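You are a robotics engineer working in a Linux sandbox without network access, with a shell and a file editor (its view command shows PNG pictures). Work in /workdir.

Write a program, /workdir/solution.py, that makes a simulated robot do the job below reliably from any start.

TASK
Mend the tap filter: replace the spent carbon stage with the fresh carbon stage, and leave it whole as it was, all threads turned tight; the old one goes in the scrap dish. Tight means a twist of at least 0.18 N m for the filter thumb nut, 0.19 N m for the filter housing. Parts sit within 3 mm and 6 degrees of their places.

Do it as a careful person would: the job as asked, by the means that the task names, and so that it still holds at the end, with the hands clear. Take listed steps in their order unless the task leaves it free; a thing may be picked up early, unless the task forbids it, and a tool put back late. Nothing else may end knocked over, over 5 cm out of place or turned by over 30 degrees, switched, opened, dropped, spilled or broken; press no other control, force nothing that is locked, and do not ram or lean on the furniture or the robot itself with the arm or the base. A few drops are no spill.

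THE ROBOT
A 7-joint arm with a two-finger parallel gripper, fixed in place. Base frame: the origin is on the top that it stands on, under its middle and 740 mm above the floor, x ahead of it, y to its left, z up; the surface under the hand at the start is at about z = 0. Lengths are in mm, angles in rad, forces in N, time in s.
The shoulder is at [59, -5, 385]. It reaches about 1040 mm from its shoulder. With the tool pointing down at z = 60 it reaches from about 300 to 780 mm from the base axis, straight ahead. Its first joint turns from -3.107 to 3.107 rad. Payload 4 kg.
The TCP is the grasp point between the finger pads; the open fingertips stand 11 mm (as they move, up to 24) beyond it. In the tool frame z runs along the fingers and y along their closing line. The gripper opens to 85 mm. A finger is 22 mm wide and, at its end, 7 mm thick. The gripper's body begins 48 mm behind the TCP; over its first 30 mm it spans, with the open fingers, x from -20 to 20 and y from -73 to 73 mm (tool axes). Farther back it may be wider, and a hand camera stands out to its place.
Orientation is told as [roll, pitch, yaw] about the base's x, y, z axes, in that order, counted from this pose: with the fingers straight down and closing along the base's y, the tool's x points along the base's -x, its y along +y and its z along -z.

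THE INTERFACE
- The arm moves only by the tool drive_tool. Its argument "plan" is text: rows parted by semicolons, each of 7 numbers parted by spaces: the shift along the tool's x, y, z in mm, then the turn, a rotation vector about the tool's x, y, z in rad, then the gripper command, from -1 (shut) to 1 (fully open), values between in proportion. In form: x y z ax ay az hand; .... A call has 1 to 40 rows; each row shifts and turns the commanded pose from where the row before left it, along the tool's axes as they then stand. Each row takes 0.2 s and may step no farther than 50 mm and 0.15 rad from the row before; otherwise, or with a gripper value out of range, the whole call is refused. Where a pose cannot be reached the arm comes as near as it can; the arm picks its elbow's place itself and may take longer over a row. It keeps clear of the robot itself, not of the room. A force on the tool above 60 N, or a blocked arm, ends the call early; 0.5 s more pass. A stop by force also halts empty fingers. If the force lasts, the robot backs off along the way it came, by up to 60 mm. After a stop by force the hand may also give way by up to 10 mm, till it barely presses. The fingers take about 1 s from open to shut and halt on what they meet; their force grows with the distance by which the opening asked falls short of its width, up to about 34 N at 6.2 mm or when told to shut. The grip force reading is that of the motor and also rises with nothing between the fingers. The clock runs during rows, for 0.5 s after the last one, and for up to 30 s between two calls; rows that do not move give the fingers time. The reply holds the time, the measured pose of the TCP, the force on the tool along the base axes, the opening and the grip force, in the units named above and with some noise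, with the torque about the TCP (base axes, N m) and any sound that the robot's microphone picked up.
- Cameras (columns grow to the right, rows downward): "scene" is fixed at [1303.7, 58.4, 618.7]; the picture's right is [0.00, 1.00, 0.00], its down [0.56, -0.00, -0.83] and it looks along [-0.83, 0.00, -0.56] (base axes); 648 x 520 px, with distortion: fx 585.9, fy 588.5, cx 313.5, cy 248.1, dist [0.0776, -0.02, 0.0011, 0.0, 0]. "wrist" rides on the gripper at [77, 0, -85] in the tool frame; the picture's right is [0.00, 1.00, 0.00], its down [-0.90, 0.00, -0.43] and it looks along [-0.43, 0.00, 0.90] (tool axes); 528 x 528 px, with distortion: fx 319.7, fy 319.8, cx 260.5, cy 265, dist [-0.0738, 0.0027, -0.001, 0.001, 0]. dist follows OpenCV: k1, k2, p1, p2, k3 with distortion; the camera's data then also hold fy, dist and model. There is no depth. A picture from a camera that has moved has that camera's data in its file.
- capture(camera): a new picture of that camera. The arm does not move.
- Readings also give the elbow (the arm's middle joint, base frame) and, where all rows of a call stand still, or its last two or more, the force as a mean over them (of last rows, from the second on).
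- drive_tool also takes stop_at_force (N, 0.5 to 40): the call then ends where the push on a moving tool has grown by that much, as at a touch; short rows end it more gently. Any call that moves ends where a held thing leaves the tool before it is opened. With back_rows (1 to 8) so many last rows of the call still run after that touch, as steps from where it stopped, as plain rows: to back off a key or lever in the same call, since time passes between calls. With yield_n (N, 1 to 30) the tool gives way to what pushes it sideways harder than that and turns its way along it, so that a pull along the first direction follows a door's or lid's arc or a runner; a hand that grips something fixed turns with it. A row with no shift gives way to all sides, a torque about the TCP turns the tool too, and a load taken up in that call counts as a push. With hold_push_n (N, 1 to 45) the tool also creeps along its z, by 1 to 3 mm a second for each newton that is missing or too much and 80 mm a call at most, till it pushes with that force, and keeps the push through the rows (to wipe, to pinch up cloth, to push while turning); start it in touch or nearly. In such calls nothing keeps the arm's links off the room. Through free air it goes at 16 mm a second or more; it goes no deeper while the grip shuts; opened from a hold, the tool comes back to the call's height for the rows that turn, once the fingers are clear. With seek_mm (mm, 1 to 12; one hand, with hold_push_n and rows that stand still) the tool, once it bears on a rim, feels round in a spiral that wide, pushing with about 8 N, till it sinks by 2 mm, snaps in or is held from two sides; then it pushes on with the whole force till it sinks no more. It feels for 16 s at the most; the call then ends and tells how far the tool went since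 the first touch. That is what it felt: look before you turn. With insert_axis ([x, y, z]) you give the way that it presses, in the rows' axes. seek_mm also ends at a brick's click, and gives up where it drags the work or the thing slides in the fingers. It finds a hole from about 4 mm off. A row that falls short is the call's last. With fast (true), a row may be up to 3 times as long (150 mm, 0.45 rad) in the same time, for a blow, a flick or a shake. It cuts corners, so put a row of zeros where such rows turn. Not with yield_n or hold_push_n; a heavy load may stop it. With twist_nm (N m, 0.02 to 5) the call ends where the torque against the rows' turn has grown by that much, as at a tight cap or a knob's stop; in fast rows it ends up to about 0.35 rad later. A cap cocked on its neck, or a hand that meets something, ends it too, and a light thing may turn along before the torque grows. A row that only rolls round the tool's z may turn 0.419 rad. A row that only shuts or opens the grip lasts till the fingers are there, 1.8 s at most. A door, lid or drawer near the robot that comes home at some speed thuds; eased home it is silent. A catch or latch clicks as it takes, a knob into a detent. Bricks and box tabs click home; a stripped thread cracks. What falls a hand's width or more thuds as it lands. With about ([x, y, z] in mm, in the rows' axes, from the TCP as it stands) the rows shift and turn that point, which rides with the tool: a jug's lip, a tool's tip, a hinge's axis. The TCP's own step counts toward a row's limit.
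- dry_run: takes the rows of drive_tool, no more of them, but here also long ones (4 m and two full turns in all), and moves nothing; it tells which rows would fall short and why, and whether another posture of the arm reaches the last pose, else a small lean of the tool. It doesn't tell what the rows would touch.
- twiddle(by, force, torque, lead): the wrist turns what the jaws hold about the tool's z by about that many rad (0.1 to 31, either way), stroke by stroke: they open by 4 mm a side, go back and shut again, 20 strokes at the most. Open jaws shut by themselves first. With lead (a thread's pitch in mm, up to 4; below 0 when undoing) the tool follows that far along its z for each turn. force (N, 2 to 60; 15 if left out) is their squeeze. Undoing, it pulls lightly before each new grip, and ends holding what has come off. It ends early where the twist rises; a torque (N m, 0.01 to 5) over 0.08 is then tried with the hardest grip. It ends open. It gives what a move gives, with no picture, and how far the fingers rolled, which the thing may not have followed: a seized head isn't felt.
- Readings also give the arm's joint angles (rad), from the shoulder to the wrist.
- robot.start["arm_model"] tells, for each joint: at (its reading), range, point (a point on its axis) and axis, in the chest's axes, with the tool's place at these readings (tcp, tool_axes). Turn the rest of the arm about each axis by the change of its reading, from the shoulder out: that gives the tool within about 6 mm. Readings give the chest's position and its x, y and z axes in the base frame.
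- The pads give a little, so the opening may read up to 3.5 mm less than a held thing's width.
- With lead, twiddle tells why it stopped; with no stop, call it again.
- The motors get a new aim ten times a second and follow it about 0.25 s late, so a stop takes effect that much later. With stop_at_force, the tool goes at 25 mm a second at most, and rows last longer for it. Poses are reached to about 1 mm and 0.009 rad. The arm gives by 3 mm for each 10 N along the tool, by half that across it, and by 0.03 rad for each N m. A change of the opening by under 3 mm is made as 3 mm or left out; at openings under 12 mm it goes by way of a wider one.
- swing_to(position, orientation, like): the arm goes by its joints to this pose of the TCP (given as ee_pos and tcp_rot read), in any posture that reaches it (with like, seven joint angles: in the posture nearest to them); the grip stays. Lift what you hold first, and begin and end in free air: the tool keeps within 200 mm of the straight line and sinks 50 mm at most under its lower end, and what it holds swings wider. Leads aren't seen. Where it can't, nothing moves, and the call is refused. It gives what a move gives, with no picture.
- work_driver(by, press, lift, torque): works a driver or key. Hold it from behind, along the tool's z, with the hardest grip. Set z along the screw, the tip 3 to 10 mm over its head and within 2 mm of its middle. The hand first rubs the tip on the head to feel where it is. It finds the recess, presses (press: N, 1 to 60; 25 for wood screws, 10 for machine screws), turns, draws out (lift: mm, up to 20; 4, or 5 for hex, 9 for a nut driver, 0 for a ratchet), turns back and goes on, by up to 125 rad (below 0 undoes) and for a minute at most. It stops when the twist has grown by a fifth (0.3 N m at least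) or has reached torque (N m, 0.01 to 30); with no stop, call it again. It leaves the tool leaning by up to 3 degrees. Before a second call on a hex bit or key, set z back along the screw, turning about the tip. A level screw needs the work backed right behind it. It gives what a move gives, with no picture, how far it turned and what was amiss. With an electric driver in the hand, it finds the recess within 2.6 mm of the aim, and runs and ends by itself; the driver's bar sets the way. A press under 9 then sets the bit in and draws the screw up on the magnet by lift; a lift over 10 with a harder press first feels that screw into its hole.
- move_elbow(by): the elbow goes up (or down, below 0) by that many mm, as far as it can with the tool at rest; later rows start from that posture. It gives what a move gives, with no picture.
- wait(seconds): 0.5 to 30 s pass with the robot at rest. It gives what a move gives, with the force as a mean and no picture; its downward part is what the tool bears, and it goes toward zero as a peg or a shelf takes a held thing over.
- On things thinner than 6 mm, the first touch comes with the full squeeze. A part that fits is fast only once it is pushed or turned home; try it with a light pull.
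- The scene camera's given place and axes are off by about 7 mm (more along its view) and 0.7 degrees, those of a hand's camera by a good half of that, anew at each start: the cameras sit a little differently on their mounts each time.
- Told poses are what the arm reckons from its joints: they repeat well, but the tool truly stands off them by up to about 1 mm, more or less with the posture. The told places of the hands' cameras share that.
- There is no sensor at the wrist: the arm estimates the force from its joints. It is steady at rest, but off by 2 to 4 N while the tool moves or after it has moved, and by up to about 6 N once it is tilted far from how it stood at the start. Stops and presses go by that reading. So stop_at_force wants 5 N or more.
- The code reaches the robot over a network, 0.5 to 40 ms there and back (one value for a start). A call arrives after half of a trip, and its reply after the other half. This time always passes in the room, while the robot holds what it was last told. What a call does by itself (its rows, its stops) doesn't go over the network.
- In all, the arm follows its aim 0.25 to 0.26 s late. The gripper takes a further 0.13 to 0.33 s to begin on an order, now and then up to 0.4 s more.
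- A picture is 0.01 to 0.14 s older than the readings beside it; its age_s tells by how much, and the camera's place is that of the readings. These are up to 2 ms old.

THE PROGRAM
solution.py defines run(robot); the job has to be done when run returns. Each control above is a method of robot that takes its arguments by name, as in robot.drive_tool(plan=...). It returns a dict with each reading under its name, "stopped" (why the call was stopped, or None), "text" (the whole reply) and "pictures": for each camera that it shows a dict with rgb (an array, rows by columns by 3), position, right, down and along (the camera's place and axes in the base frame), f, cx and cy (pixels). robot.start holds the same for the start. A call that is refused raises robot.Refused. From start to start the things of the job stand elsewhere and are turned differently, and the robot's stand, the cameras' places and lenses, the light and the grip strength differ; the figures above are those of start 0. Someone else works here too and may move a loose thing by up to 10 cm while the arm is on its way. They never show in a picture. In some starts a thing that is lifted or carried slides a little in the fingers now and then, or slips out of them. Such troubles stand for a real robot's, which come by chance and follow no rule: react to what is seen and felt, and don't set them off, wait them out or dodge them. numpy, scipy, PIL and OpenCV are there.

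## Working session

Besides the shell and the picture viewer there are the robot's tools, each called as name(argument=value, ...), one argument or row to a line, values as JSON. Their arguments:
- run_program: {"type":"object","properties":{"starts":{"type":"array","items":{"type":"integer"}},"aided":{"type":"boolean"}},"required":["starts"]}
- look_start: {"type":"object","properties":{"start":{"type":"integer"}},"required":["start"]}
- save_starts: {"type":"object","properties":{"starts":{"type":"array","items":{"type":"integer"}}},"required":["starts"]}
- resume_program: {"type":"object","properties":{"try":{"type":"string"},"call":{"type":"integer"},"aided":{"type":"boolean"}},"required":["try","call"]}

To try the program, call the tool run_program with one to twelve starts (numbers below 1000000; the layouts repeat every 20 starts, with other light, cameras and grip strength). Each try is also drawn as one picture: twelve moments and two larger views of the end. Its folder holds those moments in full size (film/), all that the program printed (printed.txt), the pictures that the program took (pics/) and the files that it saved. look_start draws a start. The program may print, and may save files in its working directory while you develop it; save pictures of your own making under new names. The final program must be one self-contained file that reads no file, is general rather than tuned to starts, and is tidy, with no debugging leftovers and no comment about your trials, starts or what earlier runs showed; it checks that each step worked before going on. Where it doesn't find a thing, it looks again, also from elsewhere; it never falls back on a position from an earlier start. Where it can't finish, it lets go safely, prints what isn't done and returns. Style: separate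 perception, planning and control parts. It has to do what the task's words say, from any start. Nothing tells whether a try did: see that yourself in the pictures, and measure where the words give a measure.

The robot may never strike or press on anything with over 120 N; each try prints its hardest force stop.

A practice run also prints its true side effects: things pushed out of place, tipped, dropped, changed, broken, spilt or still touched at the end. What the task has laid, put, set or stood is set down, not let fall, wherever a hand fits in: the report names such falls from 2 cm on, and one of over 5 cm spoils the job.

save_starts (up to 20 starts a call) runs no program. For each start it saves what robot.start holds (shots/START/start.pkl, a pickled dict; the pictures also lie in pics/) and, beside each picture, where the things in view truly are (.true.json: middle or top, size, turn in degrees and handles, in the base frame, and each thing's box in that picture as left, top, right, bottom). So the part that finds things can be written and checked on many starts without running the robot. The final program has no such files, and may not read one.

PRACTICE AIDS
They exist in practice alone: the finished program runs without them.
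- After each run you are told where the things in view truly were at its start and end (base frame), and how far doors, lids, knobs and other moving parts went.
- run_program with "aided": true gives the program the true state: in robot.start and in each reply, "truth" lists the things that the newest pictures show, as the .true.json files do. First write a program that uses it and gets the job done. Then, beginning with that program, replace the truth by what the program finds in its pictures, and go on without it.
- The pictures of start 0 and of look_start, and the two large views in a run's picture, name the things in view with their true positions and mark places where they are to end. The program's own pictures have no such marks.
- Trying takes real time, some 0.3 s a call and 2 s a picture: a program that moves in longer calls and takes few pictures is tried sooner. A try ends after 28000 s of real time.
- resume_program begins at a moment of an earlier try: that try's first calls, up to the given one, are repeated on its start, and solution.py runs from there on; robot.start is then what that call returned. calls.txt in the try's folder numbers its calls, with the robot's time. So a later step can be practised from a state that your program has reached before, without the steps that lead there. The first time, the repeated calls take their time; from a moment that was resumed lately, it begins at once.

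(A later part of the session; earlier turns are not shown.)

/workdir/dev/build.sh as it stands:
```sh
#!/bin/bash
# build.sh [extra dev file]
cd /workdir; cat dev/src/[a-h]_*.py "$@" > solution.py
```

```bash
cd /workdir && cat dev/src/e_plan.py dev/src/f_arm.py
```

```text
# ----------------------------------------------------------------------------
# Planning
# ----------------------------------------------------------------------------

ROLL_LIMIT = 2.2
LEAN_LIMIT = 1.08
OVER_ROD = ROD_TOP + 20
CROSSING_LEVEL = 144    # the empty hand passes over even the tallest loose thing
CARRYING_LEVEL = 42     # loads go low where they can


def bearing(place):
    return math.atan2(place[1] - SHOULDER[1], place[0] - SHOULDER[0])


def tool_pose(place, roll, lean=(0.0, 0.0, 0.0)):
    """The tool pointing down, but for the lean. At roll 0 the wrist joint is in the middle of its range."""
    yaw = roll + bearing(place) - math.pi
    return Frame(np.array(place, float), turn(lean) @ turn(yaw * UP) @ POINTING_DOWN)


def lean_of(tool):
    return Rotation.from_matrix(turn_between(-UP, tool.axis)).as_rotvec()


def roll_of(tool):
    x = turn(-lean_of(tool)) @ tool.axes[:, 0]
    return wrap(math.atan2(x[1], x[0]) - bearing(tool.origin))


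def in_reach(tool):
    wrist = tool.origin - WRIST_BEHIND_TCP * tool.axis
    return WRIST_REACH[0] < np.linalg.norm(wrist - SHOULDER) < WRIST_REACH[1] and apart(wrist, SHOULDER) > 190


def forearm_direction(tool):
    """Where the forearm points when the elbow stands straight up."""
    to_wrist = tool.origin - WRIST_BEHIND_TCP * tool.axis - SHOULDER
    span = np.linalg.norm(to_wrist)
    dip = math.acos((span ** 2 + FOREARM ** 2 - UPPER_ARM ** 2) / (2 * span * FOREARM))
    return turn(dip * unit(np.cross(UP, to_wrist))) @ unit(to_wrist)


def outward_lean(place):
    """The axis about which a tool at that place turns to point away from the robot."""
    return np.cross(heading(bearing(place)), UP)


def brought_in_reach(tool):
    """The same place, with the tool leaning outward or inward as far as that takes."""
    angles = sorted(0.02 * np.arange(-25, 40), key=abs)
    leaning = (tool.turned(angle * outward_lean(tool.origin), tool.origin) for angle in angles)
    return next((pose for pose in leaning if in_reach(pose)), tool)


def path_between(start, goal, step, turn_step=0.12):
    """Poses from start to goal, on an arc round the robot, so that the wrist never rolls through its end stop."""
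    ends = np.array([[apart(tool.origin, SHOULDER), bearing(tool.origin), tool.origin[2], roll_of(tool), *lean_of(tool)]
                     for tool in (start, goal)])
    outward, around, upward, roll, *lean = ends[1] - ends[0]
    length = math.hypot(outward, around * ends[:, 0].max(), upward)
    sweep = abs(roll + around) + np.linalg.norm(lean)
    count = max(1, math.ceil(length / step), math.ceil(sweep / turn_step))
    return [tool_pose(at_height(SHOULDER + row[0] * heading(row[1]), row[2]), row[3], row[4:])
            for row in np.linspace(*ends, count + 1)[1:]]


@lru_cache(maxsize=None)
def hand_points(gap):
    """Points on the surface of the hand, in the tool's frame."""
    points = []
    for low, high in (PALM_BOX, *WRIST_BOXES, *finger_boxes(gap)):
        ticks = [np.linspace(a, b, math.ceil((b - a) / (12 if b - a < 200 else 30)) + 1) for a, b in zip(low, high)]
        box = np.stack(np.meshgrid(*ticks), -1).reshape(-1, 3)
        points.append(box[(np.isclose(box, low) | np.isclose(box, high)).any(axis=1)])
    return np.vstack(points)


def columns_along(points, radius):
    """Upright columns (x, y, radius, top) that cover a tube through the points."""
    return [(x, y, radius, z + radius) for x, y, z in points]


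class Bench:
    """What is known of the table and of where the things are."""

    def __init__(self):
        self.foot = None
        self.dish = None
        self.poses = {}
        self.blocked = []
        self.seen = np.zeros(GRID_X.shape, bool)
        self.wood = np.zeros(GRID_X.shape, bool)
        self.table = np.zeros(GRID_X.shape, bool)
        self.terrain = np.zeros(GRID_X.shape)

    def seated(self, part):
        return Frame.along(at_height(self.foot.origin, part.seat))

    def on_rod(self, part):
        pose = self.poses.get(part)
        return pose is not None and pose.tilt < 0.1 and apart(pose.origin, self.foot.origin) < 10

    def move_foot(self, centre):
        shift = at_height(centre, 0) - self.foot.origin
        for part in [part for part in self.poses if self.on_rod(part)]:
            self.poses[part] = self.poses[part].shifted(shift)
        self.foot = self.foot.shifted(shift)

    def resting_places(self, part):
        """Poses, other than on the table, that a dropped part may take: on the rod, or hooked over the stack."""
        below = [pose.origin[2] + other.shape.height for other, pose in self.poses.items()
                 if self.on_rod(other) and other is not part]
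        level = part.seat if part is HOUSING else max(below, default=MINERAL_TOP)
        rises = np.linspace(0, part.thread.rise(part.thread.turn), 4) if part.thread else [0.0]
        poses = [Frame.along(at_height(self.foot.origin, level + rise)) for rise in rises]
        if part is HOUSING:
            poses += [Frame.along(at_height(self.foot.origin, 83), axis) for axis in circle(0.44, 0.9, 16)]
        return poses

    def has_room(self, part, pose):
        """Whether the part could rest so without cutting into the filter or another part."""
        if any(np.linalg.norm(pose.origin - other.origin) < 9 for other in self.resting_places(part)):
            return True
        taken = [(self.foot.origin, 38)]
        taken += [(other.middle(at), other.shape.radius) for other, at in self.poses.items() if other is not part]
        return all(apart(part.middle(pose), place) > radius + 6 for place, radius in taken)

    def bodies(self, without=None):
        """The shapes that can hide something from a camera, each with its pose."""
        return [(CORE, self.foot)] + [(part.shape, pose) for part, pose in self.poses.items() if part is not without]

    def columns(self, without=None):
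        """The things as upright columns: rows of x, y, radius, top."""
        x, y, _ = self.foot.origin
        columns = [(x, y, 64, 23), (x, y, 36, 32), (x, y, 24, MINERAL_TOP), (x, y, 5, ROD_TOP)]
        for pipe in (SPOUT, INLET):
            columns += columns_along(self.foot.to_world(dots_along(pipe, 9)), 6)
        if self.dish is not None:
            a, b = np.array(DISH_HALF_SIZE) - 5
            rim = [(a, b), (-a, b), (-a, -b), (a, -b), (a, b)]
            columns += columns_along(self.dish.to_world(dots_along([(*c, DISH_RIM - 5) for c in rim], 9)), 5)
        for part, pose in self.poses.items():
            if part is not without:
                radius, height = part.shape.radius, part.shape.height
                if pose.tilt < 0.2:
                    columns.append((*pose.origin[:2], radius, pose.origin[2] + height))
                else:
                    columns += columns_along(dots_along(pose.to_world([0 * UP, height * UP]), 15), radius)
        return np.array(columns + [(x, y, 30, 30) for x, y, _ in self.blocked])

    def distance_to_things(self, without=None):
        distance = np.full(GRID_X.shape, np.inf)
        for x, y, radius, _ in self.columns(without):
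            distance = np.minimum(distance, distance_from((x, y)) - radius)
        return distance

    def distance_to_edge(self):
        return CELL * ndimage.distance_transform_edt(self.table & WORK_ZONE)

    def map_table(self, views):
        """Extend the map of bare table. All else counts as a steep slope, like the leaflet's face."""
        for view in views:
            seen, wood = from_above(view, 0, WOOD)
            self.seen |= seen
            self.wood |= wood
        level = (blur(self.wood, 6) > 0.5) | (self.distance_to_things() < 15)
        if self.dish is not None:
            level |= distance_from(self.dish.origin) < 70
        regions, _ = ndimage.label(ndimage.binary_closing(level, iterations=3))
        self.table |= regions == regions[cell_of(self.foot.origin)]
        self.terrain = np.minimum(1.7 * CELL * ndimage.distance_transform_edt(~self.table), 270)


class Obstacles:
    """Tells how near the hand comes to the things on the bench."""

    def __init__(self, bench, without=None):
        self.columns = bench.columns(without)
        self.terrain = bench.terrain

    def _aside(self, points):
        return np.hypot(points[:, :1] - self.columns[:, 0], points[:, 1:2] - self.columns[:, 1]) - self.columns[:, 2]

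    def risk(self, points, floor):
        """Infinite if the points touch something or reach the floor level; else the smaller the better."""
        if points[:, 2].min() < floor + 1:
            return math.inf
        gaps = np.maximum(self._aside(points), points[:, 2:] - self.columns[:, 3]).min(axis=0)
        ground = self.terrain[cell_of(points)]
        slope_gap = np.min(0.5 * (points[:, 2] - ground), where=ground > 0, initial=100.0)
        if gaps.min() < 1:
            return math.inf
        return float(np.exp(-gaps / 10).sum() + 3 * math.exp(-slope_gap / 15))

    def rise_to_clear(self, points, level):
        """How far the points have to rise to be above the level and to pass over everything with room to spare."""
        tops = np.where(self._aside(points) < 22, self.columns[:, 3], 0).max(axis=1)
        tops = np.maximum(tops, self.terrain[cell_of(points)]) + 19
        return float((np.maximum(tops, level) - points[:, 2]).max())


def plan_crossing(obstacles, start, goal, points, loaded):
    """The way across from above the start to above the goal, for a hand and load that fill these points."""
    step, level = (15, CARRYING_LEVEL) if loaded else (30, CROSSING_LEVEL)
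    track = [start, *path_between(start, goal, step)]
    heights = np.array([tool.origin[2] for tool in track])
    rises = np.array([obstacles.rise_to_clear(tool.to_world(points), level) for tool in track])
    direct = [0, -1] if loaded else slice(None)
    rises[direct] = np.maximum(rises[direct], 0)
    along = step * np.arange(len(track))
    smoothed = np.max(heights + rises - 1.4 * np.abs(along[:, None] - along), axis=1)
    return [brought_in_reach(Frame(at_height(tool.origin, z), tool.axes)) for tool, z in zip(track, smoothed)]


def pose_cost(obstacles, tool, gap, floor, roll):
    """How poor a pose is for the hand; roll is the wrist roll that is preferred."""
    lean, wrist_roll = np.linalg.norm(lean_of(tool)), roll_of(tool)
    if lean > LEAN_LIMIT or abs(wrist_roll) > ROLL_LIMIT or not in_reach(tool):
        return math.inf
    if lean > 0.3:
        # A lean to the side rolls the wrist, too, and one past the line of the forearm would flip it.
        ahead, aside, _ = forearm_direction(tool) @ tool_pose(tool.origin, 0.0, lean_of(tool)).axes
        wrist_roll += math.atan2(aside, ahead)
        if ahead < 0.12 or abs(wrist_roll) > ROLL_LIMIT:
            return math.inf
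    inward = max(0.0, -tool.axis @ heading(bearing(tool.origin)))
    return (obstacles.risk(tool.to_world(hand_points(round(gap))), floor)
            + 0.15 * (wrist_roll - roll) ** 2 + lean + 6 * inward ** 2)


def best_of(options):
    """The option with the least cost, which is its first item; None if all are impossible."""
    best = min(options, key=lambda option: option[0], default=(math.inf,))
    return best if math.isfinite(best[0]) else None


def opening_for(grip):
    return grip.width + 19


def plan_grip(bench, part, roll):
    """(cost, tool pose, grip) for taking the part across its axis, as nearly end-on as can be."""
    obstacles, pose = Obstacles(bench, without=part), bench.poses[part]
    grips = part.side_grips if pose.tilt > 0.8 else [part.end_grip]
    level_line = unit(np.cross(UP, pose.axis) + 1e-6 * pose.axes[:, 0])
    closings = [turn(angle * pose.axis) @ level_line for angle in np.arange(0, math.tau, math.tau / 24)]
    pitches = [0] if bench.on_rod(part) else [0, *np.outer((12, 25, 45, 60, 90, 115, 135), (1, -1)).flat]
    floor, options = part.lowest(pose), []
    for (rank, grip), closing, pitch in product(enumerate(grips), closings, np.radians(pitches)):
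        z = turn(pitch * closing) @ -pose.axis
        tool = Frame(pose.to_world(grip.height * UP) - grip.depth * z,
                     np.column_stack([np.cross(closing, z), closing, z]))
        cost = pose_cost(obstacles, tool, opening_for(grip), floor, roll) if abs(closing[2]) < 0.52 else math.inf
        hand = pose.relate(tool).to_world(hand_points(round(opening_for(grip))))
        if math.isfinite(cost) and not part.shape.contains(hand, 4).any():
            options.append((cost + 8 * abs(pitch) + 3 * abs(closing[2]) + 0.5 * rank, tool, grip))
    return best_of(options)


def resting(part, place, axes):
    """The pose in which the part, so turned, touches the level of the place with its lowest point."""
    pose = Frame(np.zeros(3), axes)
    return pose.shifted(np.asarray(place) - at_height(part.middle(pose), part.lowest(pose)))


def plan_set_down(bench, part, hold, place, gap, roll, slants=(0.0,)):
    """(cost, pose) in which the hand can set the held part on the place, upright or at one of these slants."""
    obstacles, options = Obstacles(bench, without=part), []
    easing = math.copysign(1.0, apart(place, SHOULDER) - 450) * outward_lean(place)
    for angle in np.arange(0, math.tau, math.tau / 24):
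        upright = turn(angle * UP)
        lean = lean_of(Frame(np.zeros(3), upright @ hold.axes.T))
        for slant in slants:
            way = -unit(lean) if np.linalg.norm(lean) > 0.6 else easing
            pose = resting(part, place, turn(slant * way) @ upright)
            options.append((pose_cost(obstacles, pose.carry(hold.inverse()), gap, place[2], roll) + 6 * slant, pose))
    return best_of(options)


def plan_lay_down(bench, part, hold, place, gap):
    """(cost, pose) in which the hand can lay the held part down; crosswise, it is the easiest to stand up."""
    obstacles, options = Obstacles(bench, without=part), []
    for angle, spin in product(np.arange(0, math.tau, math.tau / 24), np.arange(0, math.tau, math.tau / 72)):
        axis = heading(bearing(place) + angle)
        pose = resting(part, place, turn(spin * axis) @ turn_between(UP, axis))
        tool = pose.carry(hold.inverse())
        if abs(tool.axes[2, 1]) < 0.05:
            options.append((pose_cost(obstacles, tool, gap, place[2], 0.0) + 4 * abs(math.cos(angle)), pose))
    return best_of(options)


def plan_into_dish(bench, part, hold, gap, roll):
    """(cost, pose) in which the hand can set the held part on the dish's floor, near its middle."""
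    places = [bench.dish.to_world([x, y, DISH_FLOOR]) for x in (0, -14, 14) for y in (0, -8, 8)]
    plans = [plan_set_down(bench, part, hold, place, gap, roll, (0, 0.1, 0.2, 0.3, 0.45)) for place in places]
    return best_of((cost + 0.05 * apart(pose.origin, bench.dish.origin), pose) for cost, pose in filter(None, plans))


def ways_to_put_aside(bench, part, hold, gap, roll):
    """Poses for the held part on the bare table, the best first: upright if the grip allows, else lying."""
    places = list(parking_places(bench, part))
    slants = (0.0,) if part is HOUSING else (0.0, 0.2, 0.45, 0.7)
    plans = chain((plan_set_down(bench, part, hold, place, gap, roll, slants) for place in places),
                  (plan_lay_down(bench, part, hold, place, gap) for place in places if hold.axis[2] > -0.9))
    return (pose for _, pose in filter(None, plans))


def settled(part, pose):
    """The pose that a part takes when it is let go in this one: from a slant it tips back upright."""
    return pose if pose.tilt > 0.8 else Frame.along(at_height(part.middle(pose), part.lowest(pose)))


def best_places(worth, count, spacing):
    """The cells of the highest worth, one after the other and that far apart."""
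    worth = worth.copy()
    for _ in range(count):
        index = np.unravel_index(worth.argmax(), worth.shape)
        if np.isfinite(worth[index]):
            worth[distance_from(cell_place(index)) < spacing] = -np.inf
            yield cell_place(index)


def parking_places(bench, part):
    """Places on the bare table, best first: well clear of its edges and of the other things."""
    to_things = bench.distance_to_things(without=part)
    if HOUSING in bench.poses and part is not HOUSING:
        to_things = np.minimum(to_things, distance_from(bench.poses[HOUSING].origin) - 70)
    to_edge = bench.distance_to_edge()
    room = np.minimum(np.minimum(to_edge, to_things + 15), 115 if part is HOUSING else 100)
    worth = (room + 0.15 * np.minimum(to_edge, 250) - 0.12 * distance_from(bench.foot.origin)
             - 0.4 * np.maximum(np.abs(GRID_RANGE - 480) - 120, 0))
    worth[(room < part.shape.radius + 25) | (GRID_RANGE < 300) | (GRID_RANGE > 680)] = -np.inf
    return best_places(worth, 5, 50)


def standpoint(bench, place):
    """The spot nearest to the place that is well within the table's known edges, at which a wall may stand."""
    beyond = ndimage.binary_opening(bench.seen & ~ndimage.binary_fill_holes(bench.table), iterations=4)
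    worth = np.where(CELL * ndimage.distance_transform_edt(~beyond) > 105, -distance_from(place), -np.inf)
    spot = next(best_places(worth, 1, 0), place)
    return spot if CELL < apart(spot, place) < 150 else place


def vantage_places(bench, near):
    """Places around that one from which to look. They lie well within the table, which may end at a wall."""
    worth = -distance_from(near)
    worth[(worth > -170) | (bench.distance_to_edge() < 115) | (GRID_RANGE < 300) | (GRID_RANGE > 680)] = -np.inf
    return best_places(worth, 3, 200)


# ----------------------------------------------------------------------------
# Control
# ----------------------------------------------------------------------------

class Mishap(Exception):
    """A step did not go as planned."""


class Arm:
    """Moves the tool through given poses and keeps the newest readings."""

    MOST_ROWS = 40
    ROLL_STEP = 0.22    # faster rolls swing the elbow far out
    STIFFNESS = 3.0     # N a millimetre along the tool, at the most

    def __init__(self, robot):
        self.robot = robot
        self.reading = robot.start
        self.aim = self.tool
        self.fingers = 1.0
        self.idle = np.zeros(2)     # what pull and twist read on average in free air

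    @property
    def tool(self):
        rotation = Rotation.from_euler("xyz", self.reading["tcp_rot"]).as_matrix()
        return Frame(np.array(self.reading["ee_pos"], float), rotation @ POINTING_DOWN)

    @property
    def gap(self):
        return self.reading["finger_gap"]

    @property
    def pull(self):
        """Force with which the tool pulls upward."""
        return -self.reading["ft_force"][2] - self.idle[0]

    @property
    def twist(self):
        """Torque on the tool against a clockwise turn."""
        return self.reading["wrist_torque"][2] - self.idle[1]

    def follow(self, poses, **options):
        """Drive through the poses, one row each. True if a stop that was asked for ended the move."""
        for first in range(0, len(poses), self.MOST_ROWS):
            rows = []
            for pose in poses[first:first + self.MOST_ROWS]:
                step = self.aim.relate(pose)
                rows.append((*step.origin, *Rotation.from_matrix(step.axes).as_rotvec(), self.fingers))
                self.aim = pose
            plan = "; ".join(" ".join(f"{value:.4f}" for value in row) for row in rows)
            self.reading = self.robot.drive_tool(plan=plan, **options)
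            stopped = self.reading["stopped"]
            if stopped:
                self.aim = self.tool
                if "asked" in stopped:
                    return True
                raise Mishap(stopped)
        return False

    def move(self, *way, step=35.0):
        """A move through free air. What the arm then reads also tells where its aim truly lies."""
        if abs(self.reading["joint angles"][2]) > 0.8:
            self.reading = self.robot.move_elbow(by=400)
        self.follow([pose for leg in zip([self.aim, *way], way) for pose in path_between(*leg, step)])
        miss = self.aim.relate(self.tool)
        if np.linalg.norm(miss.origin) > 6:
            self.aim = self.tool
            raise Mishap("the arm fell short of its aim")
        self.idle += 0.1 * np.array([self.pull, self.twist])
        self.aim = self.aim.carry(Frame(miss.origin / 3, turn(Rotation.from_matrix(miss.axes).as_rotvec() / 3)))

    def rise_to(self, height, step=15.0):
        self.move(brought_in_reach(self.aim.shifted(max(0.0, height - self.aim.origin[2]) * UP)), step=step)

    def feel(self, goal, step=2.5, force=6.0):
        """Move gently toward the goal. True if the tool touched something on the way."""
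        return self.follow(path_between(self.aim, goal, step), stop_at_force=force)

    def screw(self, angle, rise=0.0, step=ROLL_STEP, about=None, **options):
        """Turn anticlockwise, as seen from above, and rise: along the tool's own axis or that of a frame."""
        pivot, axis = (self.aim.origin, -self.aim.axis) if about is None else (about.origin, about.axis)
        shares = np.linspace(0, 1, max(1, math.ceil(abs(angle) / step)) + 1)[1:]
        return self.follow([self.aim.turned(share * angle * axis, pivot).shifted(share * rise * axis)
                            for share in shares], **options)

    def strain(self, pull):
        """Pull upward with that force, or push if it is below 0. False if what the tool holds gives way."""
        start = self.tool.origin[2]
        for _ in range(6):
            if abs(pull - self.pull) < 1.2:
                break
            self.follow([self.aim.shifted(np.clip((pull - self.pull) / self.STIFFNESS, -2.5, 2.5) * UP)] * 2)
            if abs(self.tool.origin[2] - start) > 3:
                return False
        return True

    def wind(self, pitch, twist):
        """Screw in, stroke by stroke. Returns the angle turned and whether a resistance ended it; ends open."""
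        self.reading = self.robot.twiddle(by=31.0, force=22.0, torque=twist, lead=pitch)
        angle, stopped = self.reading["fingers rolled"], bool(self.reading["stopped"])
        self.aim, self.fingers = self.tool, 2 * self.gap / WIDEST_GAP - 1
        self.unwind()
        return angle, stopped

    def unwind(self):
        """Roll the wrist away from its end stop, near which the tool's pose doesn't tell on which side that is."""
        self.screw(-0.5 * self.reading["joint angles"][6])

    @property
    def is_contorted(self):
        """Whether the wrist has flipped or the elbow has fallen to the side."""
        joints = self.reading["joint angles"]
        return abs(wrap(joints[4])) > 2.2 or abs(joints[2]) > 1.4

    def straighten(self, place):
        """Swing the empty hand to the place, into the arm's usual posture."""
        angles = Rotation.from_matrix(tool_pose(place, 0.0).axes @ POINTING_DOWN).as_euler("xyz")
        self.reading = self.robot.swing_to(position=place.tolist(), orientation=angles.tolist(),
                                           like=[bearing(place), 0.4, 0.0, 1.4, 0.0, 1.3, 0.0])
        self.aim = self.tool

    def set_fingers(self, gap):
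        self.fingers = min(2 * gap / WIDEST_GAP - 1, 1.0)
        self.follow([self.aim])

    def rest(self):
        self.reading = self.robot.wait(seconds=0.5)


class Eyes:
    """Takes pictures and keeps the hand camera's mounting error."""

    def __init__(self, robot, arm):
        self.robot, self.arm = robot, arm
        self.fixture = arm.tool.relate(camera_frame(robot.start["pictures"]["wrist"]))
        self.mount = np.zeros(6)

    def from_hand(self):
        self.arm.rest()
        picture = self.robot.capture(camera="wrist")["pictures"]["wrist"]
        return View(picture, self.arm.tool.carry(self.fixture), self.mount, self.arm.tool, self.arm.gap)

    def from_outside(self):
        return View(self.robot.capture(camera="scene")["pictures"]["scene"])
```

```bash
cd /workdir && cat dev/z_dev.py dev/z_drop.py dev/z_drop_h.py dev/z_drop_s.py dev/lg.sh; ls
```

```text
# ======== development hooks (not part of the final file) ========
import json as _json, sys as _sys, traceback as _tb, pickle as _pk, builtins as _b
_LOG=[]; _PICS=[]; _T={}; _ST={'t':0,'n':0}
def _log(*a): _LOG.append(f"{_ST['n']:4d} {_ST['t']:6.1f} "+' '.join(str(x) for x in a))
def _r(v,n=1): return np.round(np.asarray(v,float),n).tolist()
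def print(*a): _log('PRINT',*a); _b.print(f"[{_ST['n']} {_ST['t']:.0f}s]",*a)
def _who():
    f=_sys._getframe(2); out=[]
    while f and len(out)<3:
        n=f.f_code.co_name
        if n not in ('follow','w','run','_run','call','bring','persist','<lambda>'): out.append(n)
        f=f.f_back
    return '<'.join(out)
class _Robot:
    def __init__(s,r): s._r=r; s.start=r.start; s.Refused=r.Refused; s.last=r.start
    def __getattr__(s,name):
        f=getattr(s._r,name)
        def call(**k):
            try: rep=f(**k)
            except s.Refused as e: _log('REFUSED',name,_who(),str(e)[:300],str(k)[:200]); raise
            _ST['n']+=1
            for t in rep.get('truth') or []: _T[t['name']]=t
            if 'ee_pos' in rep:
                s.last=rep; _ST['t']=rep['time_s']; q=rep['joint angles']
                extra=[l[:140] for l in rep['text'].split('\n') if l.startswith(('out of','sound','stopped','the tool'))]
                _log(name[:5],_who(),'p',rep['ee_pos'],'r',rep['tcp_rot'],'F',_r(rep.get('mean force',rep['ft_force'])),'tq',rep['wrist_torque'][2],'g',rep['finger_gap'],'j',_r([q[2],q[6]]),{a:b for a,b in k.items() if a not in('plan','seconds','position','orientation','like')} or '',*extra)
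            else:
                l=s.last; _PICS.append(dict(n=_ST['n'],who=_who(),cam=k.get('camera'),p=l['ee_pos'],rpy=l['tcp_rot'],gap=l['finger_gap'],truth=dict(_T))); _log('PIC',len(_PICS)-1,_who())
            return rep
        return call
_NAMES={'housing':'filter housing','thumb nut':'filter thumb nut'}
def _wrapf(name,fmt):
    f=globals()[name]
    def w(*a,**k):
        r=f(*a,**k); _log('  '+name,fmt(r,*a)); return r
    globals()[name]=w
def _wrapm(cls,name,fmt):
    f=getattr(cls,name)
    def w(s,*a,**k):
        r=f(s,*a,**k); _log('  '+name,fmt(s,r,*a)); return r
    setattr(cls,name,w)
def _tr(part):
    t=_T.get(_NAMES.get(part.name,part.name)); return '' if not t else f"T {t['centre']} tilt {t['tilt']} yaw {t['yaw']}"
def _th(part,tool):
    t=_T.get(_NAMES.get(part.name,part.name)); return '' if not t else f"TH {_r(tool.to_local(np.array(t['centre'])-part.shape.height/2*UP))}"
def _fr(f): return f'{_r(f.origin)} ax {_r(f.axis,3)}'
_wrapf('calibrate',lambda r,*a:f'{r.support:.2f} {_r(r.pose.origin)} {_r(r.mount,4)}')
_wrapf('fit_held',lambda r,v,p,h:f'{p.name} slid={np.linalg.norm(r.pose.origin-h.origin)>0.01} {r.support:.2f} {_fr(r.pose)} was {_r(h.origin)} {_tr(p)} {_th(p,v.tool)}')
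_wrapf('find_spout',lambda r,*a:round(math.degrees(math.atan2(r.axes[1,0],r.axes[0,0]))-90)%360)
_wrapf('find_dish',lambda r,*a:r and _r(r.origin))
_wrapm(Scout,'candidates',lambda s,r,p,v:f'{p.name} '+'; '.join(f'{l:.2f} {_fr(q)}' for l,q in r[:3])+' '+_tr(p))
_f0=fit_foot
def fit_foot(*a):
    r=_f0(*a); _ST['foot']=r.support; return r
_l0=likeness
def likeness(v,p,f):
    r=_l0(v,p,f); _ST['like']=(round(r,2),round(f.support,2)); return r
_wrapm(Scout,'track_foot',lambda s,r,*a:f"{_ST['foot']:.2f} {_r(s.bench.foot.origin)} T {_T.get('mineral stage',{}).get('centre')} {_T.get('filter foot',{}).get('yaw')}")
_wrapm(Scout,'track',lambda s,r,p,v:f"{p.name} {r} {_ST.get('like')} {_fr(s.bench.poses[p])} {_tr(p)}")
_wrapm(Arm,'strain',lambda s,r,p:f'{p} {r} pull {s.pull:.1f} idle {_r(s.idle,2)}')
_wrapm(Worker,'bears_twist',lambda s,r:r)
_wrapm(Arm,'wind',lambda s,r,*a:r)
_wrapm(Worker,'take',lambda s,r,p:_fr(s.hold))
_wrapm(Worker,'lower_onto',lambda s,r,g,sl:f'{r} goal {_r(g.origin)} at {_r(s.arm.tool.carry(s.hold).origin)}')
_wrapf('plan_grip',lambda r,b,p,roll:r and f'{p.name} cost {r[0]:.1f} lean {_r(lean_of(r[1]),2)} roll {roll_of(r[1]):.1f} h {r[2].height}')
_wrapm(Scout,'confirm',lambda s,r,p,q:f"{p.name} {r} {_ST.get('like')} "+(f"mid {_r(p.middle(s.bench.poses[p]))} tilt {math.degrees(s.bench.poses[p].tilt):.0f} " if r else '')+_tr(p))
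_i0=Worker.__init__
def _init(s,r): _i0(s,r); _ST['w']=s
Worker.__init__=_init
_run=run
def run(robot):
    try: _run(_Robot(robot))
    except Exception: _b.print(_tb.format_exc()[-900:])
    finally:
        open('log.txt','w').write('\n'.join(_LOG)+'\n'); _json.dump(_PICS,open('log.json','w'))
        w=_ST['w']; b=w.bench; _json.dump(w.eyes.mount.tolist(),open('mount.json','w')); _json.dump([w.eyes.fixture.origin.tolist(),w.eyes.fixture.axes.tolist()],open('fixture.json','w'))
        im=np.dstack([b.table*120+b.seen*60,b.wood*120+b.seen*60,b.seen*60]).astype(np.uint8)
        if b.foot is not None: im[b.distance_to_things()<0]=(0,0,255)
        cv2.imwrite('map.png',im[::-1,::-1])


# ======== forced drops for practising the recovery (development only) ========
import random as _rnd
_RNG=_rnd.Random(); _DROP={'armed':False,'list':[]}
_mv=Arm.move
def _move(s,*way,step=35.0):
    w=_ST['w']
    if _DROP['armed'] and len(way)>3 and w.held is not None and w.held not in w.bench.poses and s.fingers==-1:
        poses=[pose for leg in zip([s.aim,*way],way) for pose in path_between(*leg,step)]
        near=[i for i,p in enumerate(poses) if _DROP['lo']<apart(p.origin,w.bench.foot.origin)<_DROP['hi']]
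        if near:
            k=max(_RNG.choice(near)-1,0); _DROP['armed']=False; rows=[]
            for i,pose in enumerate(poses[:min(k+4,40)]):
                st=s.aim.relate(pose); rows.append((*st.origin,*Rotation.from_matrix(st.axes).as_rotvec(),-1 if i<k else 2*(w.grip.width+6)/85-1)); s.aim=pose
            s.reading=s.robot.drive_tool(plan='; '.join(' '.join(f'{v:.4f}' for v in r) for r in rows)); s.aim=s.tool; s.fingers=rows[-1][-1]
            if s.fingers==-1: s.set_fingers(w.grip.width+6)
            s.robot.wait(seconds=3); s.robot.capture(camera='scene'); s.rest()
            t=_T[_NAMES.get(w.held.name,w.held.name)]
            print(f"DROP {w.held.name} at {apart(poses[min(k+1,len(poses)-1)].origin,w.bench.foot.origin):.0f} -> {apart(t['centre'],w.bench.foot.origin):.0f} z {t['centre'][2]:.0f} tilt {t['tilt']}")
            raise Mishap('dropped')
    return _mv(s,*way,step=step)
Arm.move=_move
def _arm_drop(lo=0,hi=100): _DROP.update(armed=True,lo=lo,hi=hi)
def _run(robot):
    _RNG.seed(int(sum(robot.start['ee_pos'])*10))
    w=Worker(robot); w.ATTEMPTS=3; w.survey()
    try:
        for k in range(4):
            _arm_drop()
            if k==0: w.bring(HOUSING,w.put_aside)
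            else: w.bring(HOUSING,lambda:(w.hover_over_rod(30) if _DROP['armed'] else None,w.put_aside()))
            print('parked')
    except Mishap as m: print('FAILED',m)
def _run(robot):
    _RNG.seed(int(sum(robot.start['ee_pos'])*10))
    w=Worker(robot); w.ATTEMPTS=3; w.survey()
    try:
        w.bring(HOUSING,w.put_aside)
        for part,rest in ((NUT,103),(SEDIMENT,72)):
            for k in range(3):
                _arm_drop(10,90)
                if k==0: w.bring(part,w.put_aside)
                else: w.bring(part,lambda:(w.hover_over_rod(rest) if _DROP['armed'] else None,w.put_aside()))
                print('parked')
    except Mishap as m: print('FAILED',m)
#!/bin/bash
# lg.sh RUN FROM TO [grep]
awk -v a=$2 -v b=$3 '$1>=a && $1<=b' /workdir/runs/$1/log.txt | grep -E "${4:-.}" | sed -e 's/, /,/g; s/  */ /g; s/<pick//; s/drive //' | cut -c1-${W:-190}
dev
pics
runs
shots
solution.py
start0
```

```bash
cd /workdir && dev/build.sh dev/z_dev.py dev/z_drop.py dev/z_drop_h.py && python3 -c "import solution"
```

```text
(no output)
```

run_program(
  starts=[103,108,109,111,113,115],
  aided=true,
)

```text
start 103: the program ran to its end; ended at 361 s after 294 calls; force stops 0; side effects: none; picture: runs/025_start103/film.png
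truly, at the start (base frame, mm): filter foot middle [439.0, -153.0, 62.0], turned 164.0 degrees; mineral stage middle [448.0, -132.0, 36.0], turned 164.0 degrees; fresh carbon stage middle [551.0, 7.0, 12.0], turned -152.0 degrees; sediment stage middle [448.0, -132.0, 84.0], turned 164.0 degrees; filter thumb nut middle [448.0, -132.0, 103.0], turned 164.0 degrees; filter housing middle [448.0, -132.0, 83.0], turned 164.0 degrees; spent carbon stage middle [448.0, -132.0, 60.0], turned 164.0 degrees; filter scrap top [364.0, 96.0, 5.0], turned 139.0 degrees; leaflet middle [312.0, -360.0, 133.0], turned 136.0 degrees; scrap dish middle [364.0, 96.0, 13.0], turned 139.0 degrees
truly, at the end (base frame, mm): filter foot middle [439.0, -153.0, 62.0], turned 164.0 degrees; mineral stage middle [448.0, -132.0, 36.0], turned 164.0 degrees; fresh carbon stage middle [551.0, 7.0, 12.0], turned -152.0 degrees; sediment stage middle [448.0, -132.0, 84.0], turned 164.0 degrees; filter thumb nut middle [448.0, -132.0, 103.0], turned 164.0 degrees; filter housing middle [592.0, -217.0, 29.0], turned 159.0 degrees; spent carbon stage middle [448.0, -132.0, 60.0], turned 164.0 degrees; filter scrap top [364.0, 96.0, 5.0], turned 139.0 degrees; leaflet middle [312.0, -360.0, 133.0], turned 136.0 degrees; scrap dish middle [364.0, 96.0, 13.0], turned 139.0 degrees
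[90 123s] DROP housing at 51 -> 196 z 30 tilt 90
[90 123s] Housing: dropped.
[199 255s] Housing: it does not come to stand upright.
[292 357s] Housing: it does not come to stand upright.
[294 361s] FAILED too many mishaps with the housing

start 108: the program ran to its end; ended at 649 s after 458 calls; force stops 0; side effects: none; picture: runs/025_start108/film.png
truly, at the start (base frame, mm): filter foot middle [667.0, -272.0, 62.0], turned 63.0 degrees; mineral stage middle [686.0, -286.0, 36.0], turned 63.0 degrees; fresh carbon stage middle [505.0, -161.0, 12.0], turned -39.0 degrees; sediment stage middle [686.0, -286.0, 84.0], turned 63.0 degrees; filter thumb nut middle [686.0, -286.0, 103.0], turned 63.0 degrees; filter housing middle [686.0, -286.0, 83.0], turned 63.0 degrees; spent carbon stage middle [686.0, -286.0, 60.0], turned 63.0 degrees; filter scrap top [495.0, -17.0, 5.0], turned -145.0 degrees; leaflet middle [279.0, -300.0, 133.0], turned 152.0 degrees
truly, at the end (base frame, mm): filter foot middle [667.0, -274.0, 62.0], turned 65.0 degrees; mineral stage middle [686.0, -286.0, 36.0], turned 65.0 degrees; fresh carbon stage middle [505.0, -161.0, 12.0], turned -39.0 degrees; sediment stage middle [686.0, -286.0, 84.0], turned 65.0 degrees; filter thumb nut middle [686.0, -286.0, 103.0], turned 65.0 degrees; filter housing middle [636.0, -107.0, 59.0], turned -56.0 degrees; spent carbon stage middle [686.0, -286.0, 60.0], turned 65.0 degrees; filter scrap top [495.0, -17.0, 5.0], turned -145.0 degrees; scrap dish middle [495.0, -17.0, 13.0], turned -145.0 degrees; leaflet middle [279.0, -300.0, 133.0], turned 152.0 degrees
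[90 132s] DROP housing at 64 -> 141 z 30 tilt 90
[90 132s] Housing: dropped.
[121 179s] Housing: stopped in row 1: the held thing left the tool; the commanded pose is now the measured one.
[187 275s] parked
[204 295s] DROP housing at 12 -> 181 z 30 tilt 90
[204 295s] Housing: dropped.
[235 341s] Housing: stopped in row 10: the held thing left the tool; the commanded pose is now the measured one.
[324 466s] parked
[341 487s] DROP housing at 0 -> 1 z 89 tilt 0
[341 487s] Housing: dropped.
[377 536s] parked
[394 562s] DROP housing at 73 -> 153 z 30 tilt 90
[394 562s] Housing: dropped.
[458 649s] parked

start 109: the program ran to its end; ended at 378 s after 298 calls; force stops 0; side effects: none; picture: runs/025_start109/film.png
truly, at the start (base frame, mm): filter foot middle [605.0, -190.0, 62.0], turned 141.0 degrees; mineral stage middle [622.0, -175.0, 36.0], turned 141.0 degrees; fresh carbon stage middle [401.0, -236.0, 12.0], turned -51.0 degrees; sediment stage middle [622.0, -175.0, 84.0], turned 141.0 degrees; filter thumb nut middle [622.0, -175.0, 103.0], turned 141.0 degrees; filter housing middle [622.0, -175.0, 83.0], turned 141.0 degrees; spent carbon stage middle [622.0, -175.0, 60.0], turned 141.0 degrees; filter scrap top [345.0, -121.0, 5.0], turned 144.0 degrees; leaflet middle [289.0, -442.0, 133.0], turned 117.0 degrees; scrap dish middle [345.0, -121.0, 13.0], turned 144.0 degrees
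truly, at the end (base frame, mm): filter foot middle [605.0, -190.0, 62.0], turned 141.0 degrees; mineral stage middle [622.0, -175.0, 36.0], turned 141.0 degrees; fresh carbon stage middle [401.0, -236.0, 12.0], turned -51.0 degrees; sediment stage middle [622.0, -175.0, 84.0], turned 141.0 degrees; filter thumb nut middle [622.0, -175.0, 103.0], turned 141.0 degrees; filter housing middle [524.0, -45.0, 29.0], turned 174.0 degrees; spent carbon stage middle [622.0, -175.0, 60.0], turned 141.0 degrees; filter scrap top [345.0, -121.0, 5.0], turned 144.0 degrees; scrap dish middle [345.0, -121.0, 13.0], turned 144.0 degrees
[94 134s] DROP housing at 91 -> 165 z 30 tilt 90
[94 134s] Housing: dropped.
[203 269s] Housing: it does not come to stand upright.
[296 374s] Housing: it does not come to stand upright.
[298 378s] FAILED too many mishaps with the housing

start 111: the program ran to its end; ended at 367 s after 296 calls; force stops 0; side effects: none; picture: runs/025_start111/film.png
truly, at the start (base frame, mm): filter foot middle [634.0, -238.0, 62.0], turned -179.0 degrees; mineral stage middle [638.0, -215.0, 36.0], turned -179.0 degrees; fresh carbon stage middle [464.0, -102.0, 12.0], turned -108.0 degrees; sediment stage middle [638.0, -215.0, 84.0], turned -179.0 degrees; filter housing middle [638.0, -215.0, 83.0], turned -179.0 degrees; spent carbon stage middle [638.0, -215.0, 60.0], turned -179.0 degrees; filter scrap top [345.0, -36.0, 5.0], turned 104.0 degrees; scrap dish middle [345.0, -36.0, 13.0], turned 104.0 degrees; leaflet middle [355.0, -411.0, 133.0], turned 145.0 degrees
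truly, at the end (base frame, mm): filter foot middle [635.0, -238.0, 62.0], turned -179.0 degrees; mineral stage middle [638.0, -216.0, 36.0], turned -179.0 degrees; fresh carbon stage middle [464.0, -102.0, 12.0], turned -108.0 degrees; sediment stage middle [638.0, -216.0, 84.0], turned -179.0 degrees; filter thumb nut middle [638.0, -216.0, 103.0], turned -179.0 degrees; filter housing middle [585.0, -61.0, 29.0], turned 174.0 degrees; spent carbon stage middle [638.0, -216.0, 60.0], turned -179.0 degrees; filter scrap top [345.0, -36.0, 5.0], turned 104.0 degrees; scrap dish middle [345.0, -36.0, 13.0], turned 104.0 degrees; leaflet middle [355.0, -411.0, 133.0], turned 145.0 degrees
[92 128s] DROP housing at 91 -> 150 z 30 tilt 90
[92 128s] Housing: dropped.
[201 261s] Housing: it does not come to stand upright.
[294 364s] Housing: it does not come to stand upright.
[296 367s] FAILED too many mishaps with the housing

start 113: the program ran to its end; ended at 452 s after 368 calls; force stops 0; side effects: none; picture: runs/025_start113/film.png
truly, at the start (base frame, mm): filter foot middle [356.0, 336.0, 62.0], turned 86.0 degrees; mineral stage middle [378.0, 331.0, 36.0], turned 86.0 degrees; fresh carbon stage middle [548.0, 445.0, 12.0], turned -3.0 degrees; sediment stage middle [378.0, 331.0, 84.0], turned 86.0 degrees; filter housing middle [378.0, 331.0, 83.0], turned 86.0 degrees; spent carbon stage middle [378.0, 331.0, 60.0], turned 86.0 degrees; filter scrap top [531.0, 613.0, 5.0], turned 11.0 degrees
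truly, at the end (base frame, mm): filter foot middle [356.0, 336.0, 62.0], turned 86.0 degrees; mineral stage middle [378.0, 331.0, 36.0], turned 86.0 degrees; fresh carbon stage middle [548.0, 445.0, 12.0], turned -3.0 degrees; sediment stage middle [378.0, 331.0, 84.0], turned 86.0 degrees; filter thumb nut middle [378.0, 331.0, 103.0], turned 86.0 degrees; filter housing middle [544.0, 321.0, 29.0], turned 33.0 degrees; spent carbon stage middle [378.0, 331.0, 60.0], turned 86.0 degrees; filter scrap top [531.0, 613.0, 5.0], turned 11.0 degrees; scrap dish middle [531.0, 613.0, 13.0], turned 11.0 degrees
[90 126s] Housing: stopped in row 5: the held thing left the tool; the commanded pose is now the measured one.
[113 156s] DROP housing at 23 -> 1 z 89 tilt 0
[113 156s] Housing: dropped.
[147 196s] parked
[164 220s] DROP housing at 53 -> 131 z 30 tilt 90
[164 220s] Housing: dropped.
[273 348s] Housing: it does not come to stand upright.
[366 449s] Housing: it does not come to stand upright.
[368 452s] FAILED too many mishaps with the housing

start 115: the program ran to its end; ended at 499 s after 394 calls; force stops 0; side effects: none; picture: runs/025_start115/film.png
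truly, at the start (base frame, mm): filter foot middle [112.0, -569.0, 62.0], turned 89.0 degrees; mineral stage middle [135.0, -573.0, 36.0], turned 89.0 degrees; fresh carbon stage middle [250.0, -332.0, 12.0], turned 8.0 degrees; sediment stage middle [135.0, -573.0, 84.0], turned 89.0 degrees; filter thumb nut middle [135.0, -573.0, 103.0], turned 89.0 degrees; filter housing middle [135.0, -573.0, 83.0], turned 89.0 degrees; spent carbon stage middle [135.0, -573.0, 60.0], turned 89.0 degrees; filter scrap top [47.0, -247.0, 5.0], turned 81.0 degrees; leaflet middle [-165.0, -509.0, 133.0], turned 83.0 degrees; scrap dish middle [47.0, -247.0, 13.0], turned 81.0 degrees
truly, at the end (base frame, mm): filter foot middle [111.0, -571.0, 62.0], turned 91.0 degrees; mineral stage middle [133.0, -574.0, 36.0], turned 91.0 degrees; fresh carbon stage middle [250.0, -332.0, 12.0], turned 8.0 degrees; sediment stage middle [133.0, -574.0, 84.0], turned 91.0 degrees; filter thumb nut middle [133.0, -574.0, 103.0], turned 91.0 degrees; filter housing middle [251.0, -457.0, 29.0], turned -68.0 degrees; spent carbon stage middle [133.0, -574.0, 60.0], turned 91.0 degrees; filter scrap top [47.0, -247.0, 5.0], turned 81.0 degrees; scrap dish middle [47.0, -247.0, 13.0], turned 81.0 degrees; leaflet middle [-165.0, -509.0, 133.0], turned 83.0 degrees
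[97 134s] DROP housing at 37 -> 89 z 42 tilt 113
[97 134s] Housing: dropped.
[173 242s] parked
[190 261s] DROP housing at 58 -> 143 z 30 tilt 90
[190 261s] Housing: dropped.
[299 394s] Housing: it does not come to stand upright.
[392 495s] Housing: it does not come to stand upright.
[394 499s] FAILED too many mishaps with the housing
```

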